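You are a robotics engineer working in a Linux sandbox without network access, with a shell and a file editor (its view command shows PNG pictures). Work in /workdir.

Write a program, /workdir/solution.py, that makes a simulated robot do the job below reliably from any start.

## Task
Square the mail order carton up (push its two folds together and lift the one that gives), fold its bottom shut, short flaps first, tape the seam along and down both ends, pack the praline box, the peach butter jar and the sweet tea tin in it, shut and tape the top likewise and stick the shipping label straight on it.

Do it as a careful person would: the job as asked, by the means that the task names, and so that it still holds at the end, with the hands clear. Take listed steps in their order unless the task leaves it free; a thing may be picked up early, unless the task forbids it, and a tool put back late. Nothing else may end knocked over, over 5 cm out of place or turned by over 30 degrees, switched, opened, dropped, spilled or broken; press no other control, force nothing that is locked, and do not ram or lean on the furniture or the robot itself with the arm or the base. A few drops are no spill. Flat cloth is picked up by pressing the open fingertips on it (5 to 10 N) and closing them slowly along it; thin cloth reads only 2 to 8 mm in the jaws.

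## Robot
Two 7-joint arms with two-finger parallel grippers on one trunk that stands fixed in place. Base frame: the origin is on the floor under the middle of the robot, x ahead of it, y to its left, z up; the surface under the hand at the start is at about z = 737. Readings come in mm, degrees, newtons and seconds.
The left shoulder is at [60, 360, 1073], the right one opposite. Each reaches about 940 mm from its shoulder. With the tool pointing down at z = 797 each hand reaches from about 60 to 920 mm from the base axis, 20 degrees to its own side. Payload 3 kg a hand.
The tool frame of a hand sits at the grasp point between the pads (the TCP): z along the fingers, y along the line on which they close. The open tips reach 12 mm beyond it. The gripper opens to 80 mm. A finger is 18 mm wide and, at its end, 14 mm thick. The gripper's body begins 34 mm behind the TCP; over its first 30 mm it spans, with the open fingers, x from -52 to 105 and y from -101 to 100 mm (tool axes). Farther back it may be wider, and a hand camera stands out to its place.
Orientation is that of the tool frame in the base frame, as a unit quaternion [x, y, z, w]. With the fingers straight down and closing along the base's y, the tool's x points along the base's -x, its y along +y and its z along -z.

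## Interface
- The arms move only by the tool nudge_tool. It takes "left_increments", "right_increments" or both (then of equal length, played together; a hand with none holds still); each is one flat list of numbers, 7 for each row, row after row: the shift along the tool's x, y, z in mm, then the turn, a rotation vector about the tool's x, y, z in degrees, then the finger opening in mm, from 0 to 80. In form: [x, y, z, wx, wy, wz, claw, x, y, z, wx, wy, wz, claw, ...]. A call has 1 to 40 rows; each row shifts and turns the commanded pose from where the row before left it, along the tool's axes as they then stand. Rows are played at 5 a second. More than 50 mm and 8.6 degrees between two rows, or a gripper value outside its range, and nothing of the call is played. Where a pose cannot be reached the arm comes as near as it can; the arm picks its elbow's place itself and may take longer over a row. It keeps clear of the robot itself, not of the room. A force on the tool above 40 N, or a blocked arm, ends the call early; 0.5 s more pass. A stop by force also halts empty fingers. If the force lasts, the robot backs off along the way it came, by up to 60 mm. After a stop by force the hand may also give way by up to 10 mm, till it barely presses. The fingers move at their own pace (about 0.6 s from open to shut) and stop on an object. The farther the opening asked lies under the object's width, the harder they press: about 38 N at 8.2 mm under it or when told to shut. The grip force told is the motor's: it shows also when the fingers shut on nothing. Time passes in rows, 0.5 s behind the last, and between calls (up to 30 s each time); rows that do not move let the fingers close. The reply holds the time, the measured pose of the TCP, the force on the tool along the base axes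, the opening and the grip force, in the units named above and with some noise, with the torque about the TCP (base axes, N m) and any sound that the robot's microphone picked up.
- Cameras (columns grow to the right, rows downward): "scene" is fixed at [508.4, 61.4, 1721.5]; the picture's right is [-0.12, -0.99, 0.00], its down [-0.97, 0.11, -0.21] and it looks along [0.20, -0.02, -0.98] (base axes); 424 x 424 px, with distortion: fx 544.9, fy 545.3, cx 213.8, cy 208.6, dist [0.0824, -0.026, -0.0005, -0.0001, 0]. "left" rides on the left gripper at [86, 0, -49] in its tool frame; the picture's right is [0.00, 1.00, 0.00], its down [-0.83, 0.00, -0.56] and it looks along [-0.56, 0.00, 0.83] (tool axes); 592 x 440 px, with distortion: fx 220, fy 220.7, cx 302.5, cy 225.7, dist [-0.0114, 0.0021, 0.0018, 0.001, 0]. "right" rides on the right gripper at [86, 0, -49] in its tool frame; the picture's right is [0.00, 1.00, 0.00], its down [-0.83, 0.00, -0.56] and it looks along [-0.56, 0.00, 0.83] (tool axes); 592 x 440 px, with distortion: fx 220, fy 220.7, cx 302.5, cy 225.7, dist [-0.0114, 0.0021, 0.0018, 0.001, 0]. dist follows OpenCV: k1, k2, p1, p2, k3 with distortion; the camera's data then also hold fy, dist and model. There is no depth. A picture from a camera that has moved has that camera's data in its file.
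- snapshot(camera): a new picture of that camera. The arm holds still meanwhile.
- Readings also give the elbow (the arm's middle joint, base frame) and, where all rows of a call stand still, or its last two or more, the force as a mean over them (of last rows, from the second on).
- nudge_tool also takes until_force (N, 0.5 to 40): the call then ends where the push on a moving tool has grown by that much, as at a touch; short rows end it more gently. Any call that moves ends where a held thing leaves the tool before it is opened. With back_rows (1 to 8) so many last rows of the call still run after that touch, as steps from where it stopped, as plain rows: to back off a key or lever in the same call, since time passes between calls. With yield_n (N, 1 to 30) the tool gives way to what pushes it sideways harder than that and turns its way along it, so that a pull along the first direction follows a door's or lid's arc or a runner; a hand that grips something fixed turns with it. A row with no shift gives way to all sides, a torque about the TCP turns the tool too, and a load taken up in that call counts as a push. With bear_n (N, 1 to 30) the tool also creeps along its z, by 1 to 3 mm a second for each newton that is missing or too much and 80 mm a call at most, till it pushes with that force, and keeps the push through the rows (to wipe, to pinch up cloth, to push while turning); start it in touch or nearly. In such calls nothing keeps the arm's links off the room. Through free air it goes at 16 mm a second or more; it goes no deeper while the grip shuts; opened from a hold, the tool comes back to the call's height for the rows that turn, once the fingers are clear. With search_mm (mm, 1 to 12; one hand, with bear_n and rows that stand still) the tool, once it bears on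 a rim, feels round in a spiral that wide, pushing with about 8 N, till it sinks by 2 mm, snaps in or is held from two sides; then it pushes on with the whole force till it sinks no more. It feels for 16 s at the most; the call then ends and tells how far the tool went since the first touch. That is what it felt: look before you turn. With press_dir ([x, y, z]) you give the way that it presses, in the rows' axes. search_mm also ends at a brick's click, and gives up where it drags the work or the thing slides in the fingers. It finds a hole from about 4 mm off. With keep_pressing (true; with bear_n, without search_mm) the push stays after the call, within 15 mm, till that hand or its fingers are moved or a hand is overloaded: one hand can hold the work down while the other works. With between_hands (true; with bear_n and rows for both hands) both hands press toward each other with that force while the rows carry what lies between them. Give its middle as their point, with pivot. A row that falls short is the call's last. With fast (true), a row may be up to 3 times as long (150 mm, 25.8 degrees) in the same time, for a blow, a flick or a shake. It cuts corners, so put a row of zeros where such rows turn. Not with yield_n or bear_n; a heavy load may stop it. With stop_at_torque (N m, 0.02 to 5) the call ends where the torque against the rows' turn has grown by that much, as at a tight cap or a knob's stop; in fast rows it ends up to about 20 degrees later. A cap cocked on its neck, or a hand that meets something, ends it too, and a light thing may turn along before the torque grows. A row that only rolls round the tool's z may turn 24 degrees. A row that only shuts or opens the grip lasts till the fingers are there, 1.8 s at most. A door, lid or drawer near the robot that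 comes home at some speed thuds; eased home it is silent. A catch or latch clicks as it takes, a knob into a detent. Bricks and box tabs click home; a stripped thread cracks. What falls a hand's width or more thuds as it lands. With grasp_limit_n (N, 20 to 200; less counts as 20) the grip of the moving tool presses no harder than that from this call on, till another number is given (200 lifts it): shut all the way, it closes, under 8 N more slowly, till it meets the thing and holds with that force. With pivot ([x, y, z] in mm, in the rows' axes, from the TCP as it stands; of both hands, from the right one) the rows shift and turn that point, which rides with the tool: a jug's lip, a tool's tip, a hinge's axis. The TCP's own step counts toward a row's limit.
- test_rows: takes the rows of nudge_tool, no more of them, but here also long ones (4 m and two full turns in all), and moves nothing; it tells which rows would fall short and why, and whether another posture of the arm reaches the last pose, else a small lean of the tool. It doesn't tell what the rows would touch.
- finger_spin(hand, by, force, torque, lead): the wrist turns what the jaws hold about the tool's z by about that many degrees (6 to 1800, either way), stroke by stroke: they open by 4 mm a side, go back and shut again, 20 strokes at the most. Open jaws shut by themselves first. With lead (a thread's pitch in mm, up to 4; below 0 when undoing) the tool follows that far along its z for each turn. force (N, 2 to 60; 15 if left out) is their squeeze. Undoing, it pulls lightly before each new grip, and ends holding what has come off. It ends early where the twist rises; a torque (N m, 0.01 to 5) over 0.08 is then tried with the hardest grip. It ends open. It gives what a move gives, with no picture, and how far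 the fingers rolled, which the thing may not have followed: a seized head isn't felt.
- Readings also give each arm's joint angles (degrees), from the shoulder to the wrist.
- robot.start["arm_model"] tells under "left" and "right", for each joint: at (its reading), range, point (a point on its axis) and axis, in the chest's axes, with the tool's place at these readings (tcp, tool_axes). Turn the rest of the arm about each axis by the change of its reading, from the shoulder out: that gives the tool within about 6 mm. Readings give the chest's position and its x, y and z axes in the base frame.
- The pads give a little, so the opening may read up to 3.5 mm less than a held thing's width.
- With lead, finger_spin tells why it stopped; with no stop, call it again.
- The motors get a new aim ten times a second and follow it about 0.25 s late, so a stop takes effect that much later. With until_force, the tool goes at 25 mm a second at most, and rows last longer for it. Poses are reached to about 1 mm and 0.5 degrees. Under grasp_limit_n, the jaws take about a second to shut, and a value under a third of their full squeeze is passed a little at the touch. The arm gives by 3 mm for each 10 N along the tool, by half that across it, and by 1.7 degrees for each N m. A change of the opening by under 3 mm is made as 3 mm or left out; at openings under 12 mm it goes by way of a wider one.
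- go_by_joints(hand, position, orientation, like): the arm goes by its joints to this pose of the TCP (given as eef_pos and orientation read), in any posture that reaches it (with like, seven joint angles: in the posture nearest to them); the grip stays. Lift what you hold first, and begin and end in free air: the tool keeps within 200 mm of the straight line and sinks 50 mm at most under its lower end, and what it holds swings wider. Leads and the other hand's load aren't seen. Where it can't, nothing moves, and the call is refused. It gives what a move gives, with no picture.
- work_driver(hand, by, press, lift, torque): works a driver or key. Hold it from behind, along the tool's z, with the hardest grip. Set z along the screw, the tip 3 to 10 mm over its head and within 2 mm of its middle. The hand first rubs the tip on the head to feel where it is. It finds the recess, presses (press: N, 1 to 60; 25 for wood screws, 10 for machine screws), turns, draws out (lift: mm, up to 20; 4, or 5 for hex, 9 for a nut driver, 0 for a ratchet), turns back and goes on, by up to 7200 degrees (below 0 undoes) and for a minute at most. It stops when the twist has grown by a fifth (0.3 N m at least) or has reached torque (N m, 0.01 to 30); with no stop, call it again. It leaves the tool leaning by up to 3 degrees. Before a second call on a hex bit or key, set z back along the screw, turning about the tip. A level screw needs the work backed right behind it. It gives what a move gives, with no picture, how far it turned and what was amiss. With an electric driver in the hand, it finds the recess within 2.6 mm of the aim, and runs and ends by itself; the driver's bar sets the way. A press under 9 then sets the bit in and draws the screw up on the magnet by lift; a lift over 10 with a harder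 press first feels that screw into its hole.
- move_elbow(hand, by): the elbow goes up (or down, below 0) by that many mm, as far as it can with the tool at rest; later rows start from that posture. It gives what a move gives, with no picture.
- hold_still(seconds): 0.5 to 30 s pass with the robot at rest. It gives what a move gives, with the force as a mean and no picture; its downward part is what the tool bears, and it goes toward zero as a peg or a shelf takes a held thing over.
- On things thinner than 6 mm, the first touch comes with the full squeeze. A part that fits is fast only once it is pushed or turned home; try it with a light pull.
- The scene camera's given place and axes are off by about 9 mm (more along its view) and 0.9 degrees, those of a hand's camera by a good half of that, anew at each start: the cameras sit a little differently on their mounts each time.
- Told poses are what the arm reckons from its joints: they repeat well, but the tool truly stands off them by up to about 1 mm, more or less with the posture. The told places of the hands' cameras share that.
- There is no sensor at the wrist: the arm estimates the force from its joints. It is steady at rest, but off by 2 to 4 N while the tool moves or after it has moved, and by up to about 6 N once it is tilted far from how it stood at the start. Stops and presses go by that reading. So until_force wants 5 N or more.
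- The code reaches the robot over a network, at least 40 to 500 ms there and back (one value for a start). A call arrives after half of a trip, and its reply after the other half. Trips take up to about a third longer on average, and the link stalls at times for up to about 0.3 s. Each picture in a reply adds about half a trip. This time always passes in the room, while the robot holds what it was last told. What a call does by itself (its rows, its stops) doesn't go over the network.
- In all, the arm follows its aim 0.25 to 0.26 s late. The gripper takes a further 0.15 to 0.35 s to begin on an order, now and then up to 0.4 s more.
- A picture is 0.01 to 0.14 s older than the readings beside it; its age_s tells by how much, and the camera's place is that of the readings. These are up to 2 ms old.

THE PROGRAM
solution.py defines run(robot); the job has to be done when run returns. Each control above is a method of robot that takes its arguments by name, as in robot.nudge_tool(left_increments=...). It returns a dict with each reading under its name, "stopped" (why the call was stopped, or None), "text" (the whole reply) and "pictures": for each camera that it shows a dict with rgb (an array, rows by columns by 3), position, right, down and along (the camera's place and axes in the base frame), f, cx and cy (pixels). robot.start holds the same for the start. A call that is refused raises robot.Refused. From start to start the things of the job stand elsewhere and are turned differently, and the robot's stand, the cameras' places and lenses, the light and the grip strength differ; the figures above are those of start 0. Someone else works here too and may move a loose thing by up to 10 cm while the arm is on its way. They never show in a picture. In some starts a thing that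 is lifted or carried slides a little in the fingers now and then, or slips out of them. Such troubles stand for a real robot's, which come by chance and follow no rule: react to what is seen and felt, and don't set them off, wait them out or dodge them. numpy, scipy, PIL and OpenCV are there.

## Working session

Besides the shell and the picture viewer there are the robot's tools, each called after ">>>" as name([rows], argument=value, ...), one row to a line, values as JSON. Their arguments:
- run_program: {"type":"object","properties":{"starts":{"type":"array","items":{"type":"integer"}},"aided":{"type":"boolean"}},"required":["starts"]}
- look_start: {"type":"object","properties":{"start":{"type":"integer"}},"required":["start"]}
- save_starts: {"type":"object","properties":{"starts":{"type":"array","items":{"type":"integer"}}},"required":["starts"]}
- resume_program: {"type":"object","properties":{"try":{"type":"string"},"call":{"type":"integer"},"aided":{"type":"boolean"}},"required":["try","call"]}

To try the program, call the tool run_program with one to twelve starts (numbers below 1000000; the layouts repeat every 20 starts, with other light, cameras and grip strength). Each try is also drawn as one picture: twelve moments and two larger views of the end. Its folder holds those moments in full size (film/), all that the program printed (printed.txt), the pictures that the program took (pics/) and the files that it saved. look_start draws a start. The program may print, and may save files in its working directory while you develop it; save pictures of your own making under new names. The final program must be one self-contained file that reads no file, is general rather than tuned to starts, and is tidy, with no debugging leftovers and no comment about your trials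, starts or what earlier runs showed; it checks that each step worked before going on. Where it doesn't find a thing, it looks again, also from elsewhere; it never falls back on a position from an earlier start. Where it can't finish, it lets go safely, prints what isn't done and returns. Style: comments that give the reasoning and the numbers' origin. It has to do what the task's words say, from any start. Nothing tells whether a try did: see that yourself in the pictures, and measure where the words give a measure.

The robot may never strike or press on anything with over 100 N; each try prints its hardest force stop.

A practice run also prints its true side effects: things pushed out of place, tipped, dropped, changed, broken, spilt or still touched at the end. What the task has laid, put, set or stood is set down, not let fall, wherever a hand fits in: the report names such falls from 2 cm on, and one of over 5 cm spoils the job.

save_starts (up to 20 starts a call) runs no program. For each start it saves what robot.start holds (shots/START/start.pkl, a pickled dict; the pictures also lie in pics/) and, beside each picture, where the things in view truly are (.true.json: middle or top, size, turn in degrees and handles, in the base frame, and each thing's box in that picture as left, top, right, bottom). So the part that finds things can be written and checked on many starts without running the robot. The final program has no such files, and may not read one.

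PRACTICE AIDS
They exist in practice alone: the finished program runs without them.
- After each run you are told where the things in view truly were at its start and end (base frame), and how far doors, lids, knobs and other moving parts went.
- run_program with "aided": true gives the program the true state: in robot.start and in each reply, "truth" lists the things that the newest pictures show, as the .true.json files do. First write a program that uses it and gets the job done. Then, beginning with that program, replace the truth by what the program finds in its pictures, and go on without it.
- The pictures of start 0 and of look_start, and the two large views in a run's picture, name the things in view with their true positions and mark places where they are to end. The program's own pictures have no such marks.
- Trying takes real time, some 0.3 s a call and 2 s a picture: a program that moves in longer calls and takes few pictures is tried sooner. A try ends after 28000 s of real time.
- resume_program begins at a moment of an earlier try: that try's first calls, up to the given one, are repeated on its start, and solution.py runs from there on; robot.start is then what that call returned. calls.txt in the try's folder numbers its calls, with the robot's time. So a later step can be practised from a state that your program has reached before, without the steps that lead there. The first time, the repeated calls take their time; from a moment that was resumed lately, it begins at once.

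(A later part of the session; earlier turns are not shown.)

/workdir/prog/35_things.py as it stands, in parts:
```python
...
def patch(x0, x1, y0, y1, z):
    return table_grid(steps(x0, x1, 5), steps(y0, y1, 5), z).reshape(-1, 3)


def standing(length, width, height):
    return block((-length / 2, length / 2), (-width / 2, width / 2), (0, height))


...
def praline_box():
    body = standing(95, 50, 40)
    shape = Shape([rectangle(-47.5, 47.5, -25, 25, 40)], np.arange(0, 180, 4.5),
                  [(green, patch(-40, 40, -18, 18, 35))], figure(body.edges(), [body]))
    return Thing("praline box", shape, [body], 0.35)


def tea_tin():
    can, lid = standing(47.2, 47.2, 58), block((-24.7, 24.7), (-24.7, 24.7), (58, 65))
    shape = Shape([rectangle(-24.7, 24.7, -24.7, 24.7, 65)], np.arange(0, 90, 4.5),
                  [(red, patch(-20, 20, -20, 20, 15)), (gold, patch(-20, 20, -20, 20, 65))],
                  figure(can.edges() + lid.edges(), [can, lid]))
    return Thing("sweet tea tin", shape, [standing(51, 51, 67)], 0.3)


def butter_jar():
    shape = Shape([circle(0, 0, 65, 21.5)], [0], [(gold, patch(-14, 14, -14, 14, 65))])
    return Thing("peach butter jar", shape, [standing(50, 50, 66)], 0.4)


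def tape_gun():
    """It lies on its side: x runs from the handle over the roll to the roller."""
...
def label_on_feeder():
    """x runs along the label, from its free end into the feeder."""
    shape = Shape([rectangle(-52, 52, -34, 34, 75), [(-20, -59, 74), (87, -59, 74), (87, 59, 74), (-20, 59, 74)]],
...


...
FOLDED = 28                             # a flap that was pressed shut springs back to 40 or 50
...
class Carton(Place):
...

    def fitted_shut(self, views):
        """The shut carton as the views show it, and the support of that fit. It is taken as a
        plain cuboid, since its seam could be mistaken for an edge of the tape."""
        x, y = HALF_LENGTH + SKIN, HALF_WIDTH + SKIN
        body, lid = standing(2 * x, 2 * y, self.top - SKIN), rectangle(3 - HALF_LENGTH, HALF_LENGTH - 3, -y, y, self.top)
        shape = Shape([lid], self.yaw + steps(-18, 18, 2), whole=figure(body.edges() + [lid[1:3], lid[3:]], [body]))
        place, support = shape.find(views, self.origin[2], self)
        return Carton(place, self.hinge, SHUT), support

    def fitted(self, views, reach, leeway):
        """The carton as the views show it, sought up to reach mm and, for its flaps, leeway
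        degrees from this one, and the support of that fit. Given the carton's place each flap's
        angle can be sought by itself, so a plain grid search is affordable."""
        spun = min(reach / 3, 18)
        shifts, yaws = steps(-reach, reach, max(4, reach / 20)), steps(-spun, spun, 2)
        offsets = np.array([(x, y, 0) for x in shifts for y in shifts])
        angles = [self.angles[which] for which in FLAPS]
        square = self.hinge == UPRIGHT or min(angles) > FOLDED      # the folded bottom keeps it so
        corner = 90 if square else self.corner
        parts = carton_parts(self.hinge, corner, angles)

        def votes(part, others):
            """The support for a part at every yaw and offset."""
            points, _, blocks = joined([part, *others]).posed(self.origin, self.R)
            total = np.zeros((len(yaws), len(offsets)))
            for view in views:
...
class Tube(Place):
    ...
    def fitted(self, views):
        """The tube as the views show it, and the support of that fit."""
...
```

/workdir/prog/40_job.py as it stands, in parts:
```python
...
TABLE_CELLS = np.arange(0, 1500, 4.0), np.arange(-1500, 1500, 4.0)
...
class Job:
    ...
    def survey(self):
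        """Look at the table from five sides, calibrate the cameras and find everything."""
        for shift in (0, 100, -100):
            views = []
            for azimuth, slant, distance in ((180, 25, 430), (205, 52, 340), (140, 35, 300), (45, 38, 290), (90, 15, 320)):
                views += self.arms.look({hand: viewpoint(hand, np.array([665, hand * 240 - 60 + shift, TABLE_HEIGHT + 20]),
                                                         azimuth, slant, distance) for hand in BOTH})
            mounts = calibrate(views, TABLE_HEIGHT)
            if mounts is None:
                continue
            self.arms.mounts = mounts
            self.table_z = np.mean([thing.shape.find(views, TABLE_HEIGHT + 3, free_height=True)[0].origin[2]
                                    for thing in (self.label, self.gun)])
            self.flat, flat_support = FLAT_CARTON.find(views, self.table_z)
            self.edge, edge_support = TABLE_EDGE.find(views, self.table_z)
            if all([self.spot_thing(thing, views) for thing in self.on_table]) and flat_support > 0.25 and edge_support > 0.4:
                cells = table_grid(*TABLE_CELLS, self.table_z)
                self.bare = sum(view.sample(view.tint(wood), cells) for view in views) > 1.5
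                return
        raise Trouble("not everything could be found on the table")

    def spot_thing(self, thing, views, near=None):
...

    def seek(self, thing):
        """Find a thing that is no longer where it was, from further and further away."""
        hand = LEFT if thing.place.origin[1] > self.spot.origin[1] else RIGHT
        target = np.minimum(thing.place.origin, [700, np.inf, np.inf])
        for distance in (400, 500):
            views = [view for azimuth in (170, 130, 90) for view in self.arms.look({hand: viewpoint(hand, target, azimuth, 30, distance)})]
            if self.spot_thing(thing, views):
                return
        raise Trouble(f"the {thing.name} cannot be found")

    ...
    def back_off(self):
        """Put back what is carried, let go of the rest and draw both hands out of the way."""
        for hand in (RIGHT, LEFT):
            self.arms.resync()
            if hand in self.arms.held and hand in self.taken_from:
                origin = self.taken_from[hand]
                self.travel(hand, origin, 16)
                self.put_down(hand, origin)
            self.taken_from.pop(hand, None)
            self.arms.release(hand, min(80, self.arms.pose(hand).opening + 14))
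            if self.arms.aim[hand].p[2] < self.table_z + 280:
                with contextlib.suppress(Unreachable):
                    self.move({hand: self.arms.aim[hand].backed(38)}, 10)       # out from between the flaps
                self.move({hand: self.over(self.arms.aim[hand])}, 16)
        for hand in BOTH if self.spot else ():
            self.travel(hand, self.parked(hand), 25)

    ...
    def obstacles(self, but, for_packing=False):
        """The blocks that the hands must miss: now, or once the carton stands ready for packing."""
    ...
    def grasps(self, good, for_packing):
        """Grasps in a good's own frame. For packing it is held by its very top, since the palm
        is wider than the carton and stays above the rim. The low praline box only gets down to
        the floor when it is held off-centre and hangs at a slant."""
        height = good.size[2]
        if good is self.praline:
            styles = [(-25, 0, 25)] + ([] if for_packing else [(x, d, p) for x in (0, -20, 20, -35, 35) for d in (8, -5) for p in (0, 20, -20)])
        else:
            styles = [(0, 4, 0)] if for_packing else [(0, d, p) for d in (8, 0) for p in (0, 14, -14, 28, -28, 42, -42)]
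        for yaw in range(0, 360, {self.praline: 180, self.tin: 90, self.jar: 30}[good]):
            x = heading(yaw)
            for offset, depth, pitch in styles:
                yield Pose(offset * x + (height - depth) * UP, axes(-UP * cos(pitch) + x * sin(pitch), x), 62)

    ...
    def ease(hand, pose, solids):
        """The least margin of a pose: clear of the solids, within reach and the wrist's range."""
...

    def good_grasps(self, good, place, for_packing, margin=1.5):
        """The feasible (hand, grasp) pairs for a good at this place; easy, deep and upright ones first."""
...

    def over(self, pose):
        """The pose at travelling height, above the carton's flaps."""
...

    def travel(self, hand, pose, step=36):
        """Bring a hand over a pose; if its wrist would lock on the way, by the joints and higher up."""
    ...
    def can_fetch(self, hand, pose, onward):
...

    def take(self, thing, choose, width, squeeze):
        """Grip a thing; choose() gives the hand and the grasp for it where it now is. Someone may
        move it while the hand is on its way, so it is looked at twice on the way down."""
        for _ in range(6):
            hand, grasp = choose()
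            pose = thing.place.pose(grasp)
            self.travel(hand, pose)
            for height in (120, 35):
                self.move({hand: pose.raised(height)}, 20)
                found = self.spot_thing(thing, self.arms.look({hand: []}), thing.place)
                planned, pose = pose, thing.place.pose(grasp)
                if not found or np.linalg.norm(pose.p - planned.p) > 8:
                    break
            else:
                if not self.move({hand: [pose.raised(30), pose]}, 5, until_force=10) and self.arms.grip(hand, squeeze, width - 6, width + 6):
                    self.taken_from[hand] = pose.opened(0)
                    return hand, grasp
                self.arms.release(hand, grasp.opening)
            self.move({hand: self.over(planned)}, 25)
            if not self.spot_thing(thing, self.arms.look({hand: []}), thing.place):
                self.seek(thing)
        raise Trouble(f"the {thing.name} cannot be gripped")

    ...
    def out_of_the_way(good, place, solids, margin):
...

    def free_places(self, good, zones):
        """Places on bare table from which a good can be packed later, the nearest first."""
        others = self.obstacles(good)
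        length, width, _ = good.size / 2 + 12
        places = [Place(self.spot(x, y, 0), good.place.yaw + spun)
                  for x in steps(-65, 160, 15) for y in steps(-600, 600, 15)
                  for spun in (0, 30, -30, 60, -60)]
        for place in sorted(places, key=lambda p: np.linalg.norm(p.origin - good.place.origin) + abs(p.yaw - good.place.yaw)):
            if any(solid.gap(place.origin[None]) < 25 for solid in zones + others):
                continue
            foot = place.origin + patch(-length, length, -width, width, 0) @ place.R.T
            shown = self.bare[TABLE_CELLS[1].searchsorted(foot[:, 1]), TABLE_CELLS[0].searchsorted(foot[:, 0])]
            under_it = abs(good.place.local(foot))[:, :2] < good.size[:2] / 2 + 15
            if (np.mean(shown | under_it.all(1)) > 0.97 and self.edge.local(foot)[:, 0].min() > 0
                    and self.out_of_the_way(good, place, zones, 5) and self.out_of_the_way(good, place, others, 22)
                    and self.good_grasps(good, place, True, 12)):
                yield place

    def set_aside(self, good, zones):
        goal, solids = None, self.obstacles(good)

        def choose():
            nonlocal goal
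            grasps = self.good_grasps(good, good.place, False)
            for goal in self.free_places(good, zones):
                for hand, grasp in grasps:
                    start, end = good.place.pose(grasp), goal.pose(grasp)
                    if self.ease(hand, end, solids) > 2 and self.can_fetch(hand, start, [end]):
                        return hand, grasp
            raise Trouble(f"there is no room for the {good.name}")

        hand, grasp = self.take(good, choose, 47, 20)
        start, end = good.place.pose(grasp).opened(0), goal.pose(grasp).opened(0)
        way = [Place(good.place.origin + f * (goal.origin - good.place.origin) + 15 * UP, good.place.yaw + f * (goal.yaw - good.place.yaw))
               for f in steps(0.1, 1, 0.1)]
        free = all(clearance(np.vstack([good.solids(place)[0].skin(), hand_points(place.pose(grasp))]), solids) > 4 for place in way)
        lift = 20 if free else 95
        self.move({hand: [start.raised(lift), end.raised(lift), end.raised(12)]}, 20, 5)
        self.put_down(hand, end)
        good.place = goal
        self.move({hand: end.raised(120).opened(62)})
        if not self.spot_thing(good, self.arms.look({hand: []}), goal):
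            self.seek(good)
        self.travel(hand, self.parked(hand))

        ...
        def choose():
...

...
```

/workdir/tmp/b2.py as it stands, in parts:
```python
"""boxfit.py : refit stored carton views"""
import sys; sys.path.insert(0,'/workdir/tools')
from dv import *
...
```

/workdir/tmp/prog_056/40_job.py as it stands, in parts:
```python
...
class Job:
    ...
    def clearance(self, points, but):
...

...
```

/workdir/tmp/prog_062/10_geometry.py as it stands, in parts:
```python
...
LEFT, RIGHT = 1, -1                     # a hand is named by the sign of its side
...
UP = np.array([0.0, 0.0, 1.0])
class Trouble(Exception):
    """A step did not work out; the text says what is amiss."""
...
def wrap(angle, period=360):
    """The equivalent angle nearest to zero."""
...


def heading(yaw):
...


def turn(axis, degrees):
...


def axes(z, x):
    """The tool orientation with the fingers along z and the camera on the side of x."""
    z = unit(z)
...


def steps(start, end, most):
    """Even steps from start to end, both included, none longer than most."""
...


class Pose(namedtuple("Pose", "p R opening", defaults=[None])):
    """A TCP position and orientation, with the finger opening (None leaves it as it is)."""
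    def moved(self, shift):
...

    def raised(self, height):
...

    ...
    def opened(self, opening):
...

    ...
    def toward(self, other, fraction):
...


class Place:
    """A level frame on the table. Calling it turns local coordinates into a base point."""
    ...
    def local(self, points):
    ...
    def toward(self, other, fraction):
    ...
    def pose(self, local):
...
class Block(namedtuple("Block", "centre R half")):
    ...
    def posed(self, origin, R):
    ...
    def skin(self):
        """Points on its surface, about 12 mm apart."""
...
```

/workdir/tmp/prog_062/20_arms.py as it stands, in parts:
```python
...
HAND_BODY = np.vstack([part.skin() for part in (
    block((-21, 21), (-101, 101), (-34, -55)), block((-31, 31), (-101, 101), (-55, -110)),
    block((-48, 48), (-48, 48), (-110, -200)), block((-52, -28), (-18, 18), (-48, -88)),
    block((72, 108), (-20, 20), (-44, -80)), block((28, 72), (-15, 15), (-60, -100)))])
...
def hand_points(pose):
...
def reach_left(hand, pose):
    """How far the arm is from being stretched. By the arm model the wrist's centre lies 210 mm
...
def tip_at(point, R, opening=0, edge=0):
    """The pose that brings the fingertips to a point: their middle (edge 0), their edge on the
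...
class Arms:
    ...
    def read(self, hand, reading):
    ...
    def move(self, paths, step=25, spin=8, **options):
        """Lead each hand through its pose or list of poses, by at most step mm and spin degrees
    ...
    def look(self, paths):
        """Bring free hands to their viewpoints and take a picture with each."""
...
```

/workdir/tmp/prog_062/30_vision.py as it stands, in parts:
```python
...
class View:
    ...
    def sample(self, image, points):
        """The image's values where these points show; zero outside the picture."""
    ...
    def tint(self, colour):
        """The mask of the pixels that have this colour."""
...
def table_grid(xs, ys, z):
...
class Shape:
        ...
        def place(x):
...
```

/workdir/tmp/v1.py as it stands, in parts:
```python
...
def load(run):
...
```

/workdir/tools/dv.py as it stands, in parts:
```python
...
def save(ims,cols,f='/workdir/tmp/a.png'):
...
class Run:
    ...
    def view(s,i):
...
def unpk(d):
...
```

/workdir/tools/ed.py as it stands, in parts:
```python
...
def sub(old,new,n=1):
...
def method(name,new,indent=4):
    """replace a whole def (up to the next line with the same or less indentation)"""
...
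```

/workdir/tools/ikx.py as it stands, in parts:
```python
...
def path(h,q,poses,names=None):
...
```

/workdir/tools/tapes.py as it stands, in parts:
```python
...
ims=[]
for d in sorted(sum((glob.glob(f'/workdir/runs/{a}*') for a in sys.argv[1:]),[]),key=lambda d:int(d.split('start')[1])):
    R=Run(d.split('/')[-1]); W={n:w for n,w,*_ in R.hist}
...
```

```bash
cd /workdir && export OMP_NUM_THREADS=1 && python - <<'EOF'
import sys,re; sys.path.insert(0,'tools')
from ed import *
s=open('prog/35_things.py').read(); a=s.index("    def fitted_shut"); b=s.index("    def fitted(self, views, reach"); open('prog/35_things.py','w').write(s[:a]+s[b:])
sub("min(angles) > FOLDED      #","min(angles[2:]) > FOLDED      #",1)
EOF
cat > tools/pral.py <<'EOF'
import sys; sys.path.insert(0,'/workdir/tools')
from dv import *
for d in sorted(sum((glob.glob(f'/workdir/runs/{a}*') for a in sys.argv[1:]),[])):
    R=Run(d.split('/')[-1])
    if 13 not in R.stages: continue
    z=R.stages[13][2]['z']; box=unpk(R.stages[13][2]['box']); o=[]
    for n,w,name,r in R.hist:
        t=next((t for t in r.get('truth',[]) if 'praline' in t['name']),None)
        if n>R.stages[12][1] and w.startswith('put_down') and len(o)<4:
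            o.append('-' if not t else f"{np.int_(np.round(box.local(np.array(t['centre'])))).tolist()}t{t['tilt']}f{t['foot_top_z'][0]-z:.0f}h{r['left_eef_pos'][2]-z:.0f}F{r['left_contact_force'][2]:.0f}{'S' if r['stopped'] else ''}".replace(' ',''))
    print(d[-3:],*o)
EOF
python tools/pral.py 065 062
```

```text
100 [25,0,70]t28f30h100F-1 [25,0,47]t28f7h77F2S [42,0,28]t0f8h77F4 [42,0,28]t0f8h116F-0
102 [22,-1,73]t25f35h101F-1 [24,-1,47]t25f8h74F7 [34,-2,29]t0f8h76F2 [34,-2,29]t0f8h110F-1
105 [23,0,70]t25f32h100F-1 [23,-1,46]t25f8h76F1S [34,-1,26]t0f6h76F3 [34,-1,26]t0f6h115F-1
106 [23,-1,69]t25f31h99F-1 [23,-1,43]t25f5h74F8 [35,-2,26]t0f5h76F3 [35,-2,26]t0f5h107F0
110 [19,1,70]t25f32h99F0 [20,1,46]t25f8h75F2S [33,1,27]t0f7h76F1 [33,1,27]t0f7h114F-1
111 [22,2,71]t25f32h101F-1 [23,1,45]t25f6h75F8 [36,-2,26]t0f6h76F3 [36,-2,26]t0f6h109F1
115 [24,2,71]t26f32h100F1 [25,0,45]t26f7h75F9 [37,0,27]t0f7h77F5 [37,0,27]t0f7h109F1
118 [21,1,71]t25f33h100F-0 [23,0,47]t25f9h76F-0S [35,1,27]t0f7h76F3 [35,1,27]t0f7h115F1
119 [22,1,71]t25f32h99F1 [23,0,48]t25f10h77F4S [34,-1,28]t0f7h77F4 [34,-1,28]t0f7h115F3
113 [22,-1,72]t25f33h99F-2 [23,-1,48]t25f9h75F2S [35,-1,29]t0f8h75F4 [35,-1,29]t0f8h113F0
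120 [21,1,70]t25f31h99F1 [23,0,44]t26f6h73F9 [37,1,27]t0f7h75F4 [37,1,27]t0f7h108F0
121 [25,-1,68]t30f27h99F-0 [25,-1,45]t29f4h75F1S [45,-1,27]t0f7h75F4 [45,-1,27]t0f7h116F-1
122 [22,0,72]t25f34h101F-2 [23,0,45]t25f7h74F7 [33,-1,27]t0f7h76F2 [33,-1,27]t0f7h109F-3
123 [23,0,69]t25f31h100F-1 [24,-1,43]t25f4h74F6 [37,-1,26]t0f5h76F1 [37,-1,26]t0f5h108F-1
124 [24,1,72]t25f33h101F-2 [25,0,45]t25f7h74F7 [39,-2,26]t0f6h76F2 [39,-2,26]t0f6h110F-1
125 [21,-1,69]t25f31h97F-2 [22,-2,47]t25f8h75F0S [30,-2,27]t4f4h75F2 [30,-2,27]t4f4h113F-1
126 [21,-1,72]t25f33h99F-3 [23,-2,48]t25f10h76F-0S [37,-2,28]t0f8h76F2 [37,-2,28]t0f8h114F-2
128 [21,1,70]t25f32h100F0 [22,0,44]t25f6h74F8 [34,-1,27]t0f6h76F3 [34,-1,27]t0f6h109F0
129 [20,0,70]t25f32h99F-2 [20,0,47]t25f9h76F1S [30,-2,27]t4f4h76F3 [30,-2,27]t4f4h114F-1
130 [24,1,71]t25f33h99F1 [25,0,49]t25f11h77F2S [37,2,28]t0f7h77F3 [37,2,28]t0f7h115F-2
```

```bash
cd /workdir && export OMP_NUM_THREADS=1 && cat > tools/mc.py <<'EOF'
"""mc.py N STAGE: how often a moved good leaves no way to take it"""
import sys; sys.path.insert(0,'/workdir/tools')
from dv import *
from multiprocessing import Pool
from collections import Counter
def mkjob(st):
    job=object.__new__(Job); job.praline,job.jar,job.tin=job.goods=praline_box(),butter_jar(),tea_tin(); job.gun,job.label=tape_gun(),label_on_feeder()
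    job.table_z=st['z']; job.bare=st['bare']
    for k in('flat','edge','spot','tube','box','gun_home'): setattr(job,k,st[k] and unpk(st[k]))
    for k in('praline','jar','tin','gun','label'): getattr(job,k).place=unpk(st[k])
    job.on_table=[getattr(job,k) for k in st['on']]
    return job
def one(name):
    S=pickle.load(open(f'/workdir/runs/{name}/dev.pkl','rb'))['stages']; out=[]; rng=np.random.default_rng(int(name.split('start')[1]))
    if 12 not in S: return out
    for stage in(1,12):
      for gi in range(3):
        for k in range(int(sys.argv[1])):
            job=mkjob(S[stage][2]); job.spot=unpk(S[12][2]['spot']); good=job.goods[gi]
            if stage==12:
                for g in job.goods[:gi]: job.on_table.remove(g)
            solids=[s for t in job.on_table if t is not good for s in t.solids()]
            solids.append(standing(208,147,100).posed(job.box.origin,job.box.R) if job.box else standing(240,340,10).posed(job.flat.origin,job.flat.R))
            for _ in range(30):
                d=rng.uniform(50,100)*heading(rng.uniform(0,360)); p=Place(good.place.origin+d,good.place.yaw)
                if job.edge.local(p.origin)[0]>45 and all(job.out_of_the_way(good,good.place.toward(p,f),solids,2) for f in(.5,1)): break
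            else: continue
            good.place=p
            r='pack' if stage==12 and job.good_grasps(good,p,True) else 'aside' if job.good_grasps(good,p,False) else 'push' if hasattr(job,'pushes') and next(job.pushes(good),None) else 'none'
            out.append((stage,gi,r,name,np.round(job.spot.local(p.origin)[:2]),round(wrap(p.yaw-job.spot.yaw,180))))
    return out
if __name__=='__main__':
    O=sum(Pool(3).map(one,[d.split('/')[-1] for d in sorted(glob.glob('/workdir/runs/06[125]_*'))]),[])
    print(sorted(Counter(o[:3] for o in O).items()))
    for o in O:
        if o[2]=='none': print(o[0],o[1],o[3][-3:],np.int_(o[4]).tolist(),o[5],end=' | ')
EOF
time python tools/mc.py 6
```

```text
[((1, 0, 'aside'), 154), ((1, 0, 'none'), 2), ((1, 1, 'aside'), 156), ((1, 2, 'aside'), 145), ((1, 2, 'none'), 11), ((12, 0, 'aside'), 41), ((12, 0, 'none'), 27), ((12, 0, 'pack'), 88), ((12, 1, 'aside'), 3), ((12, 1, 'pack'), 153), ((12, 2, 'aside'), 16), ((12, 2, 'none'), 2), ((12, 2, 'pack'), 138)]
12 0 t87 [10, 319] -88 | 12 0 t87 [42, 323] -88 | 12 0 t89 [14, 209] -52 | 12 0 t92 [71, 244] -5 | 12 0 t92 [37, 237] -5 | 12 0 100 [-6, 233] -1 | 12 0 100 [-26, 217] -1 | 12 0 100 [-22, 224] -1 | 12 0 100 [0, 230] -1 | 12 0 100 [-39, 229] -1 | 12 0 100 [0, 198] -1 | 1 2 102 [253, 115] 27 | 1 2 102 [259, 88] 27 | 1 2 102 [267, 238] 27 | 1 2 102 [260, 233] 27 | 12 0 106 [118, 210] 72 | 12 0 115 [3, 180] 5 | 12 0 115 [-95, 208] 5 | 12 0 115 [-37, 182] 5 | 12 0 115 [-74, 238] 5 | 12 0 115 [-48, 209] 5 | 1 0 118 [99, 193] -62 | 1 2 118 [270, 93] 46 | 1 2 118 [290, 109] 46 | 1 2 118 [275, 110] 46 | 1 2 118 [299, 52] 46 | 1 2 118 [273, 36] 46 | 12 2 118 [219, 328] 75 | 12 0 120 [-22, 236] -2 | 12 0 120 [-49, 229] -2 | 12 0 120 [-31, 215] -2 | 12 0 120 [-5, 248] -2 | 1 2 122 [263, 262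] 27 | 1 2 122 [297, 133] 27 | 12 0 122 [53, 361] -82 | 12 0 122 [59, 312] -82 | 12 0 124 [-25, 244] -12 | 1 0 126 [130, 274] 42 | 12 0 126 [119, 236] 72 | 12 0 126 [99, 246] 72 | 12 0 128 [10, 237] -4 | 12 2 129 [-51, 174] 11 | 
real	0m47.909s
user	1m31.440s
sys	0m0.160s
```

```bash
cd /workdir && export OMP_NUM_THREADS=1 && python - <<'EOF'
import sys,re; sys.path.insert(0,'tools')
from ed import *
sub("styles = [(-25, 0, 25)] +","styles = [(-29, -1, 23)] +",1)
sub("for p in (0, 14, -14, 28, -28, 42, -42)]","for p in range(-56, 57, 14)]",1)
s=open('prog/40_job.py').read(); a=s.index("    def free_places"); b=s.index("        def choose():\n            nonlocal goal")
open('prog/40_job.py','w').write(s[:a]+'''    def on_bare_table(self, good, place):
        length, width, _ = good.size / 2 + 12
        foot = place.origin + patch(-length, length, -width, width, 0) @ place.R.T
        shown = self.bare[TABLE_CELLS[1].searchsorted(foot[:, 1]), TABLE_CELLS[0].searchsorted(foot[:, 0])]
        under_it = abs(good.place.local(foot))[:, :2] < good.size[:2] / 2 + 15
        return np.mean(shown | under_it.all(1)) > 0.97 and self.edge.local(foot)[:, 0].min() > 0

    def free_places(self, good, zones):
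        """Places on bare table from which a good can be packed later, the nearest first."""
        others = self.obstacles(good)
        places = [Place(self.spot(x, y, 0), good.place.yaw + spun)
                  for x in steps(-65, 160, 15) for y in steps(-600, 600, 15)
                  for spun in (0, 30, -30, 60, -60)]
        for place in sorted(places, key=lambda p: p.distance(good.place) + abs(p.yaw - good.place.yaw)):
            if (clearance(place.origin[None], zones + others) > 25 and self.on_bare_table(good, place)
                    and self.out_of_the_way(good, place, zones, 5) and self.out_of_the_way(good, place, others, 22)
                    and self.good_grasps(good, place, True, 12)):
                yield place

    def pushes(self, good):
        """Ways (hand, first pose, shift) to push a good square on one of its sides to where it
        can be gripped, the shortest first. The palm passes 5 mm above it."""
        solids, place = self.obstacles(good), good.place
        hand = self.hand_beside(good)
        for distance, side in itertools.product(range(30, 160, 20), range(4)):
            way = heading(place.yaw + 90 * side)
            goal = Place(place.origin + distance * way, place.yaw)
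            if not (self.edge.local(goal.origin)[0] > 45 and self.good_grasps(good, goal, False, 10)
                    and all(self.out_of_the_way(good, place.toward(goal, f), solids, 0) for f in (0.5, 1))):
                continue
            for (spun, opening), lean, tilt in itertools.product(((0, 20), (180, 20), (90, 0), (270, 0)), (0, 15, 30), (0, 15, -15)):
                R = turn(way, tilt) @ turn(np.cross(UP, way), lean) @ axes(-UP, turn(UP, spun) @ way)
                points = hand_points(Pose(np.zeros(3), R, opening))
                height = max(good.size[2] + 5 - (HAND_BODY @ R[2]).min(), 8 - points[:, 2].min())
                touching = points[points[:, 2] + height < good.size[2]]
                if np.ptp(np.r_[touching[:, 2], good.size[2] - height]) < 10:
                    continue
                start = Pose(place(0, 0, height) - (good.size[side % 2] / 2 + (touching @ way).max() + 6) * way, R, opening)
                if all(self.ease(hand, start.moved(f * distance * way), solids) > 2 for f in (0, 0.5, 1)):
                    yield hand, start, (distance + 6) * way

    def push_free(self, good):
        for hand, start, shift in self.pushes(good):
            if self.can_fetch(hand, start, [start.moved(shift)]):
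                self.travel(hand, start)
                self.move({hand: start.raised(50)}, 20)
                self.move({hand: [start, start.moved(shift)]}, 5, until_force=12)
                self.move({hand: self.over(self.arms.aim[hand]).opened(80)}, 15)
                good.place = Place(good.place.origin + shift, good.place.yaw)
                self.see_again(good, hand)
                return
        raise Trouble(f"no hand can get at the {good.name}")

    def set_aside(self, good, zones):
        goal, solids = None, self.obstacles(good)
        if not self.good_grasps(good, good.place, False, 3):
            self.push_free(good)

'''+s[b:])
sub("""        hand = LEFT if thing.place.origin[1] > self.spot.origin[1] else RIGHT
        target =""","""        hand = self.hand_beside(thing)
        target =""",1)
sub("""    def seek(self, thing):
""","""    def hand_beside(self, thing):
        return LEFT if thing.place.origin[1] > self.spot.origin[1] else RIGHT

    def see_again(self, thing, hand):
        if not self.spot_thing(thing, self.arms.look({hand: []}), thing.place):
            self.seek(thing)

    def seek(self, thing):
""",1)
sub("""            if not self.spot_thing(thing, self.arms.look({hand: []}), thing.place):
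                self.seek(thing)
        raise""","""            self.see_again(thing, hand)
        raise""",1)
sub("""        if not self.spot_thing(good, self.arms.look({hand: []}), goal):
            self.seek(good)
""","""        self.see_again(good, hand)
""",1)
sub("""        way = [Place(good.place.origin + f * (goal.origin - good.place.origin) + 15 * UP, good.place.yaw + f * (goal.yaw - good.place.yaw))
               for f in steps(0.1, 1, 0.1)]
        free = all(clearance(np.vstack([good.solids(place)[0].skin(), hand_points(place.pose(grasp))]), solids) > 4 for place in way)
""","""        way = [good.place.toward(goal, f) for f in steps(0.1, 1, 0.1)]
        swept = np.vstack([points for place in way for points in (good.solids(place)[0].skin(), hand_points(place.pose(grasp)))])
        free = clearance(swept + 15 * UP, solids) > 4
""",1)
EOF
time python tools/mc.py 6
```

```text
[((1, 0, 'aside'), 154), ((1, 0, 'push'), 2), ((1, 1, 'aside'), 156), ((1, 2, 'aside'), 145), ((1, 2, 'none'), 11), ((12, 0, 'aside'), 38), ((12, 0, 'none'), 18), ((12, 0, 'pack'), 91), ((12, 0, 'push'), 9), ((12, 1, 'aside'), 3), ((12, 1, 'pack'), 153), ((12, 2, 'aside'), 16), ((12, 2, 'none'), 2), ((12, 2, 'pack'), 138)]
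12 0 t89 [14, 209] -52 | 12 0 t92 [71, 244] -5 | 12 0 t92 [37, 237] -5 | 12 0 100 [-6, 233] -1 | 12 0 100 [-26, 217] -1 | 12 0 100 [-22, 224] -1 | 12 0 100 [0, 230] -1 | 12 0 100 [-39, 229] -1 | 12 0 100 [0, 198] -1 | 1 2 102 [253, 115] 27 | 1 2 102 [259, 88] 27 | 1 2 102 [267, 238] 27 | 1 2 102 [260, 233] 27 | 12 0 106 [118, 210] 72 | 12 0 115 [3, 180] 5 | 12 0 115 [-95, 208] 5 | 12 0 115 [-37, 182] 5 | 12 0 115 [-48, 209] 5 | 1 2 118 [270, 93] 46 | 1 2 118 [290, 109] 46 | 1 2 118 [275, 110] 46 | 1 2 118 [299, 52] 46 | 1 2 118 [273, 36] 46 | 12 2 118 [219, 328] 75 | 12 0 120 [-49, 229] -2 | 12 0 120 [-31, 215] -2 | 1 2 122 [263, 262] 27 | 1 2 122 [297, 133] 27 | 12 0 126 [119, 236] 72 | 12 0 126 [99, 246] 72 | 12 2 129 [-51, 174] 11 | 
real	1m34.552s
user	3m5.309s
sys	0m0.067s
```

```bash
cd /workdir && export OMP_NUM_THREADS=1 && cat > tmp/v.py <<'EOF'
import sys; sys.path.insert(0,'/workdir/tools')
from mc import *
for name,st,gi,xy in (('062_start100',12,0,(-6,233)),('061_start92',12,0,(37,237)),('062_start115',12,0,(-48,209)),('065_start120',12,0,(-31,215)),('065_start126',12,0,(99,246)),('065_start129',12,2,(-51,174)),('062_start102',1,2,(259,88)),('065_start122',1,2,(297,133)),('062_start118',1,2,(270,93))):
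    S=pickle.load(open(f'/workdir/runs/{name}/dev.pkl','rb'))['stages']; job=mkjob(S[st][2]); job.spot=unpk(S[12][2]['spot']); g=job.goods[gi]; old=g.place; g.place=Place(job.spot(*xy,0),g.place.yaw)
    L=lambda p:np.int_(job.spot.local(p.origin)[:2]).tolist()
    ys=TABLE_CELLS[1][job.bare[:,TABLE_CELLS[0].searchsorted(job.spot.origin[0])]]
    print(name[-3:],xy,'was',L(old),'base',g.place.origin[:2],'tin',L(job.tin.place),'label',L(job.label.place),'box',job.box and L(job.box),'bare',ys.min(),ys.max(),end=' ')
    job.on_table=[t for t in job.on_table if t not in job.goods or t is g]
    print('alone:',len(job.good_grasps(g,g.place,False)),bool(next(job.pushes(g),None)),'reach',max(reach_left(LEFT,g.place.pose(k)) for k in job.grasps(g,False)).round())
EOF
python tmp/v.py
```

```text
100 (-6, 233) was [-20, 285] base [673.4 210.3] tin [9, 374] label [100, 278] box [-10, 13] bare -1340.0 456.0 alone: 0 True reach 257.0
t92 (37, 237) was [70, 329] base [683.7 197.4] tin [-51, 270] label [163, 207] box [-1, 8] bare -1220.0 948.0 alone: 0 True reach 244.0
115 (-48, 209) was [-19, 270] base [684.8 189.5] tin [-4, 363] label [107, 272] box [-4, 7] bare -1484.0 500.0 alone: 0 False reach 242.0
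120 (-31, 215) was [-21, 299] base [647.7 196.2] tin [10, 374] label [100, 276] box [2, 11] bare -1320.0 456.0 alone: 0 False reach 279.0
126 (99, 246) was [69, 301] base [744.8 176.1] tin [-36, 286] label [191, 209] box [1, 16] bare -984.0 408.0 alone: 0 False reach 100.0
129 (-51, 174) was [-49, 269] base [559.9 127.6] tin [-50, 174] label [190, 172] box [-19, 7] bare -1284.0 416.0 alone: 0 False reach 329.0
102 (259, 88) was [230, 175] base [930.2  69. ] tin [259, 88] label [149, 316] box None bare -1228.0 560.0 alone: 0 False reach -27.0
122 (297, 133) was [231, 179] base [920.3 110.9] tin [297, 133] label [150, 319] box None bare -1000.0 564.0 alone: 0 False reach 1.0
118 (270, 93) was [224, 117] base [909.4  33.6] tin [270, 93] label [180, 241] box None bare -948.0 428.0 alone: 0 False reach -7.0
```

```bash
cd /workdir && export OMP_NUM_THREADS=1 && python - <<'EOF'
import sys,re; sys.path.insert(0,'tools')
from ed import *
sub("for p in range(-56, 57, 14)]","for p in range(-42, 43, 14)]",1)
method('pushes','''    def pushes(self, good):
        """Ways (first pose, shift) to push a good square on one of its sides to where it can be
        gripped, the shortest first. With the fingertips 26 mm above the table the goods slide
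        rather than tip, and the palm passes over them."""
        hand, solids, place = self.hand_beside(good), self.obstacles(good), good.place
        for distance, side in itertools.product(range(30, 160, 20), range(4)):
            way = heading(place.yaw + 90 * side)
            goal = Place(place.origin + distance * way, place.yaw)
            if not (self.on_bare_table(good, goal) and self.good_grasps(good, goal, False, 5)
                    and all(self.out_of_the_way(good, place.toward(goal, f), solids, 0) for f in (0.5, 1))):
                continue
            for (spun, opening), lean, tilt in itertools.product(((0, 20), (180, 20), (0, 0), (180, 0), (90, 0), (270, 0)),
                                                                 (0, 15, 30), (0, 15, -15)):
                R = turn(way, tilt) @ turn(np.cross(UP, way), lean) @ axes(-UP, turn(UP, spun) @ way)
                above = tip_at(place(0, 0, 26), R, opening)
                points = hand_points(above) - place.origin
                low = points[:, 2] < good.size[2] + 3
                start = above.moved(-(good.size[side % 2] / 2 + (points[low] @ way).max() + 6) * way)
                if not low[:len(HAND_BODY)].any() and all(self.ease(hand, start.moved(f * distance * way), solids) > 2 for f in (0, 0.5, 1)):
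                    yield start, (distance + 6) * way
''')
sub("""        for hand, start, shift in self.pushes(good):
""","""        hand = self.hand_beside(good)
        for start, shift in self.pushes(good):
""",1)
EOF
sed -i 's/for stage in(1,12):/for stage in(12,):/; s/for gi in range(3):/for gi in (0,2):/' tools/mc.py; time python tools/mc.py 8
```

```text
[((12, 0, 'aside'), 53), ((12, 0, 'none'), 35), ((12, 0, 'pack'), 116), ((12, 0, 'push'), 4), ((12, 2, 'aside'), 19), ((12, 2, 'none'), 2), ((12, 2, 'pack'), 187)]
12 0 100 [-52, 230] -1 | 12 0 100 [8, 243] -1 | 12 0 100 [4, 203] -1 | 12 0 100 [-49, 223] -1 | 12 0 100 [-52, 216] -1 | 12 0 100 [-16, 206] -1 | 12 0 100 [-48, 199] -1 | 12 0 100 [-4, 191] -1 | 12 2 102 [208, 431] 27 | 12 0 110 [91, 263] 72 | 12 0 110 [60, 253] 72 | 12 0 110 [92, 244] 72 | 12 0 110 [124, 240] 72 | 12 0 115 [-80, 211] 5 | 12 0 115 [22, 206] 5 | 12 0 115 [-45, 204] 5 | 12 0 115 [-62, 187] 5 | 12 0 115 [-58, 239] 5 | 12 0 118 [102, 244] 86 | 12 0 118 [88, 244] 86 | 12 0 120 [-53, 246] -2 | 12 0 120 [-60, 215] -2 | 12 0 120 [-54, 212] -2 | 12 0 120 [-36, 217] -2 | 12 0 120 [-6, 208] -2 | 12 0 120 [-8, 236] -2 | 12 0 120 [-57, 236] -2 | 12 0 120 [-20, 248] -2 | 12 0 123 [53, 293] -87 | 12 0 123 [22, 272] -87 | 12 0 124 [22, 211] -12 | 12 0 124 [0, 201] -12 | 12 0 124 [-22, 222] -12 | 12 0 124 [62, 223] -12 | 12 2 126 [4, 195] 32 | 12 0 128 [95, 244] -4 | 12 0 128 [13, 232] -4 | 
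real	0m28.501s
user	0m52.867s
sys	0m0.103s
```

```bash
cd /workdir && export OMP_NUM_THREADS=1 && cat > tmp/v.py <<'EOF'
import sys; sys.path.insert(0,'/workdir/tools')
from mc import *
ims=[]
for name in '062_start100 062_start110 062_start115 062_start118 065_start123 065_start124 065_start127 065_start128'.split():
    S=pickle.load(open(f'/workdir/runs/{name}/dev.pkl','rb'))['stages']; job=mkjob(S[12][2]); j0=mkjob(S[1][2])
    im=cv2.resize(np.uint8(np.dstack([job.bare*200]*3)),None,fx=2,fy=2,interpolation=0)
    for j,c in((j0,(0,120,255)),(job,(255,0,0))):
        for s in j.obstacles(None):
            P=s.centre+np.array([[1,1,0],[1,-1,0],[-1,-1,0],[-1,1,0]])*s.half@s.R.T; cv2.polylines(im,[np.int32((P[:,:2]+[0,1500])/2)],True,c,1)
    ims.append(im[700:1060,230:530].transpose(1,0,2)[::-1,::-1])
save(ims,4)
EOF
python tmp/v.py
```

```text
(no output)
```

View /workdir/tmp/a.png

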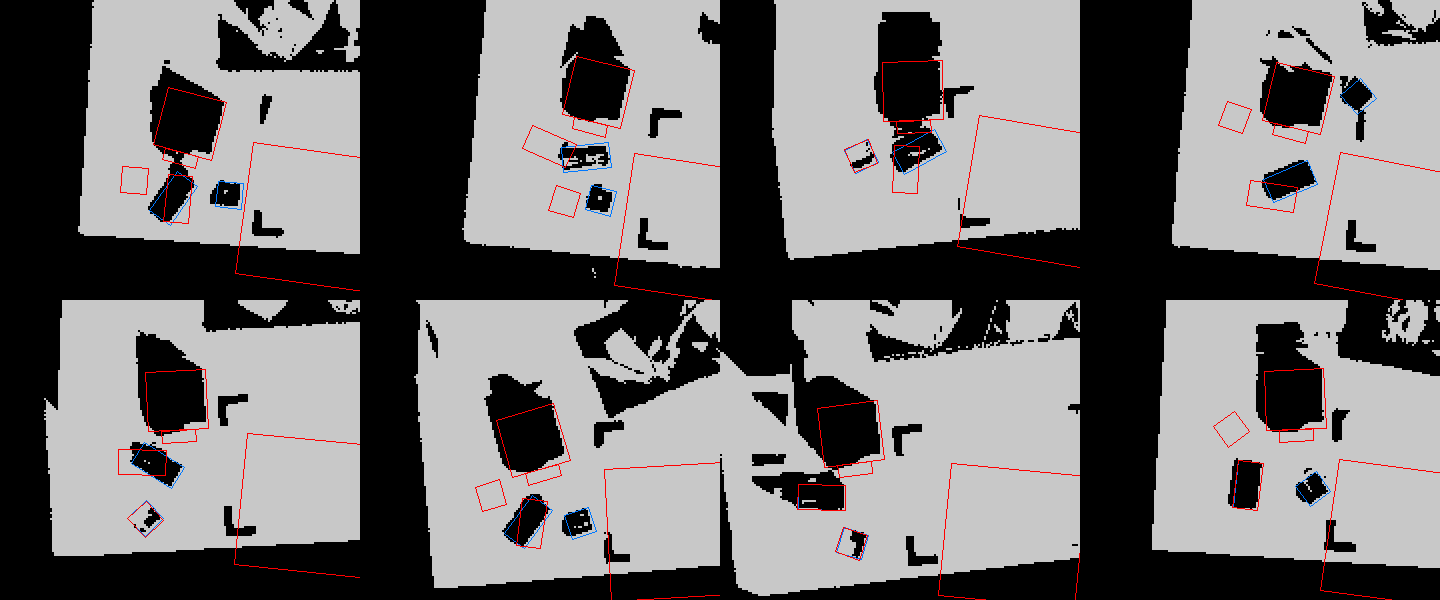

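```bash
cd /workdir && export OMP_NUM_THREADS=1 && python - <<'EOF'
import sys,re; sys.path.insert(0,'tools')
from ed import *
sub("""                cells = table_grid(*TABLE_CELLS, self.table_z)
                self.bare = sum(view.sample(view.tint(wood), cells) for view in views) > 1.5
                return
        raise Trouble("not everything could be found on the table")
""","""                self.map_table(views)
                return
        raise Trouble("not everything could be found on the table")

    def map_table(self, views):
        \"\"\"Goods may be set where two views show wood, and in the gaps that the goods and their
        shadows leave in it.\"\"\"
        cells = table_grid(*TABLE_CELLS, self.table_z)
        bare = np.uint8(sum(view.sample(view.tint(wood), cells) for view in views) > 1.5)
        by_goods = np.any([np.linalg.norm(cells - good.place.origin, axis=2) < 100 for good in self.goods], axis=0)
        self.bare = bare | cv2.morphologyEx(bare, cv2.MORPH_CLOSE, np.ones((23, 23))) & by_goods
""",1)
method('on_bare_table','''    def on_bare_table(self, good, place):
        length, width, _ = good.size / 2 + 12
        foot = place.origin + patch(-length, length, -width, width, 0) @ place.R.T
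        bare = self.bare[TABLE_CELLS[1].searchsorted(foot[:, 1]), TABLE_CELLS[0].searchsorted(foot[:, 0])]
        return bare.mean() > 0.97 and self.edge.local(foot)[:, 0].min() > 0
''')
s=open('tools/mc.py').read().replace("good=job.goods[gi]\n","good=job.goods[gi]; job.bare=cv2.morphologyEx(np.uint8(job.bare),cv2.MORPH_CLOSE,np.ones((23,23)))\n").replace("else 'none'\n","else 'none'\n            if r=='none':\n                job.on_table=[t for t in job.on_table if t not in job.goods or t is good]; r='alone' if job.good_grasps(good,p,False) or next(job.pushes(good),None) else r\n"); open('tools/mc.py','w').write(s)
EOF
time python tools/mc.py 8
```

```text
[((12, 0, 'alone'), 1), ((12, 0, 'aside'), 53), ((12, 0, 'none'), 27), ((12, 0, 'pack'), 116), ((12, 0, 'push'), 11), ((12, 2, 'aside'), 19), ((12, 2, 'none'), 2), ((12, 2, 'pack'), 187)]
12 0 100 [-52, 230] -1 | 12 0 100 [8, 243] -1 | 12 0 100 [4, 203] -1 | 12 0 100 [-49, 223] -1 | 12 0 100 [-52, 216] -1 | 12 0 100 [-16, 206] -1 | 12 0 100 [-48, 199] -1 | 12 0 100 [-4, 191] -1 | 12 2 102 [208, 431] 27 | 12 0 110 [92, 244] 72 | 12 0 110 [124, 240] 72 | 12 0 115 [-80, 211] 5 | 12 0 115 [22, 206] 5 | 12 0 115 [-45, 204] 5 | 12 0 115 [-62, 187] 5 | 12 0 118 [102, 244] 86 | 12 0 118 [88, 244] 86 | 12 0 120 [-53, 246] -2 | 12 0 120 [-60, 215] -2 | 12 0 120 [-54, 212] -2 | 12 0 120 [-36, 217] -2 | 12 0 120 [-6, 208] -2 | 12 0 120 [-8, 236] -2 | 12 0 120 [-57, 236] -2 | 12 0 124 [22, 211] -12 | 12 0 124 [0, 201] -12 | 12 0 124 [-22, 222] -12 | 12 0 124 [62, 223] -12 | 12 2 126 [4, 195] 32 | 
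real	1m16.342s
user	2m12.069s
sys	0m0.116s
```

```bash
cd /workdir && ls prog tools && wc -l prog/* && cat tools/mc.py
```

```text
prog:
10_geometry.py
20_arms.py
30_vision.py
35_things.py
40_job.py
90_run.py
dev.py

tools:
boxfit.py
boxway.py
build.py
dv.py
ed.py
edges.py
ikx.py
inhand.py
joints.py
last.sh
lg.sh
mc.py
mock.py
mock2.py
plan.py
post.py
pral.py
qs.py
rep.py
roller.py
selfc.py
selfm.py
sheet.py
tab.py
tapes.py
tr.py
vis.py
   150 prog/10_geometry.py
   208 prog/20_arms.py
   284 prog/30_vision.py
   264 prog/35_things.py
   956 prog/40_job.py
    47 prog/90_run.py
   133 prog/dev.py
  2042 total
"""mc.py N STAGE: how often a moved good leaves no way to take it"""
import sys; sys.path.insert(0,'/workdir/tools')
from dv import *
from multiprocessing import Pool
from collections import Counter
def mkjob(st):
    job=object.__new__(Job); job.praline,job.jar,job.tin=job.goods=praline_box(),butter_jar(),tea_tin(); job.gun,job.label=tape_gun(),label_on_feeder()
    job.table_z=st['z']; job.bare=st['bare']
    for k in('flat','edge','spot','tube','box','gun_home'): setattr(job,k,st[k] and unpk(st[k]))
    for k in('praline','jar','tin','gun','label'): getattr(job,k).place=unpk(st[k])
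    job.on_table=[getattr(job,k) for k in st['on']]
    return job
def one(name):
    S=pickle.load(open(f'/workdir/runs/{name}/dev.pkl','rb'))['stages']; out=[]; rng=np.random.default_rng(int(name.split('start')[1]))
    if 12 not in S: return out
    for stage in(12,):
      for gi in (0,2):
        for k in range(int(sys.argv[1])):
            job=mkjob(S[stage][2]); job.spot=unpk(S[12][2]['spot']); good=job.goods[gi]; job.bare=cv2.morphologyEx(np.uint8(job.bare),cv2.MORPH_CLOSE,np.ones((23,23)))
            if stage==12:
                for g in job.goods[:gi]: job.on_table.remove(g)
            solids=[s for t in job.on_table if t is not good for s in t.solids()]
            solids.append(standing(208,147,100).posed(job.box.origin,job.box.R) if job.box else standing(240,340,10).posed(job.flat.origin,job.flat.R))
            for _ in range(30):
                d=rng.uniform(50,100)*heading(rng.uniform(0,360)); p=Place(good.place.origin+d,good.place.yaw)
                if job.edge.local(p.origin)[0]>45 and all(job.out_of_the_way(good,good.place.toward(p,f),solids,2) for f in(.5,1)): break
            else: continue
            good.place=p
            r='pack' if stage==12 and job.good_grasps(good,p,True) else 'aside' if job.good_grasps(good,p,False) else 'push' if hasattr(job,'pushes') and next(job.pushes(good),None) else 'none'
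            if r=='none':
                job.on_table=[t for t in job.on_table if t not in job.goods or t is good]; r='alone' if job.good_grasps(good,p,False) or next(job.pushes(good),None) else r
            out.append((stage,gi,r,name,np.round(job.spot.local(p.origin)[:2]),round(wrap(p.yaw-job.spot.yaw,180))))
    return out
if __name__=='__main__':
    O=sum(Pool(3).map(one,[d.split('/')[-1] for d in sorted(glob.glob('/workdir/runs/06[125]_*'))]),[])
    print(sorted(Counter(o[:3] for o in O).items()))
    for o in O:
        if o[2]=='none': print(o[0],o[1],o[3][-3:],np.int_(o[4]).tolist(),o[5],end=' | ')
```

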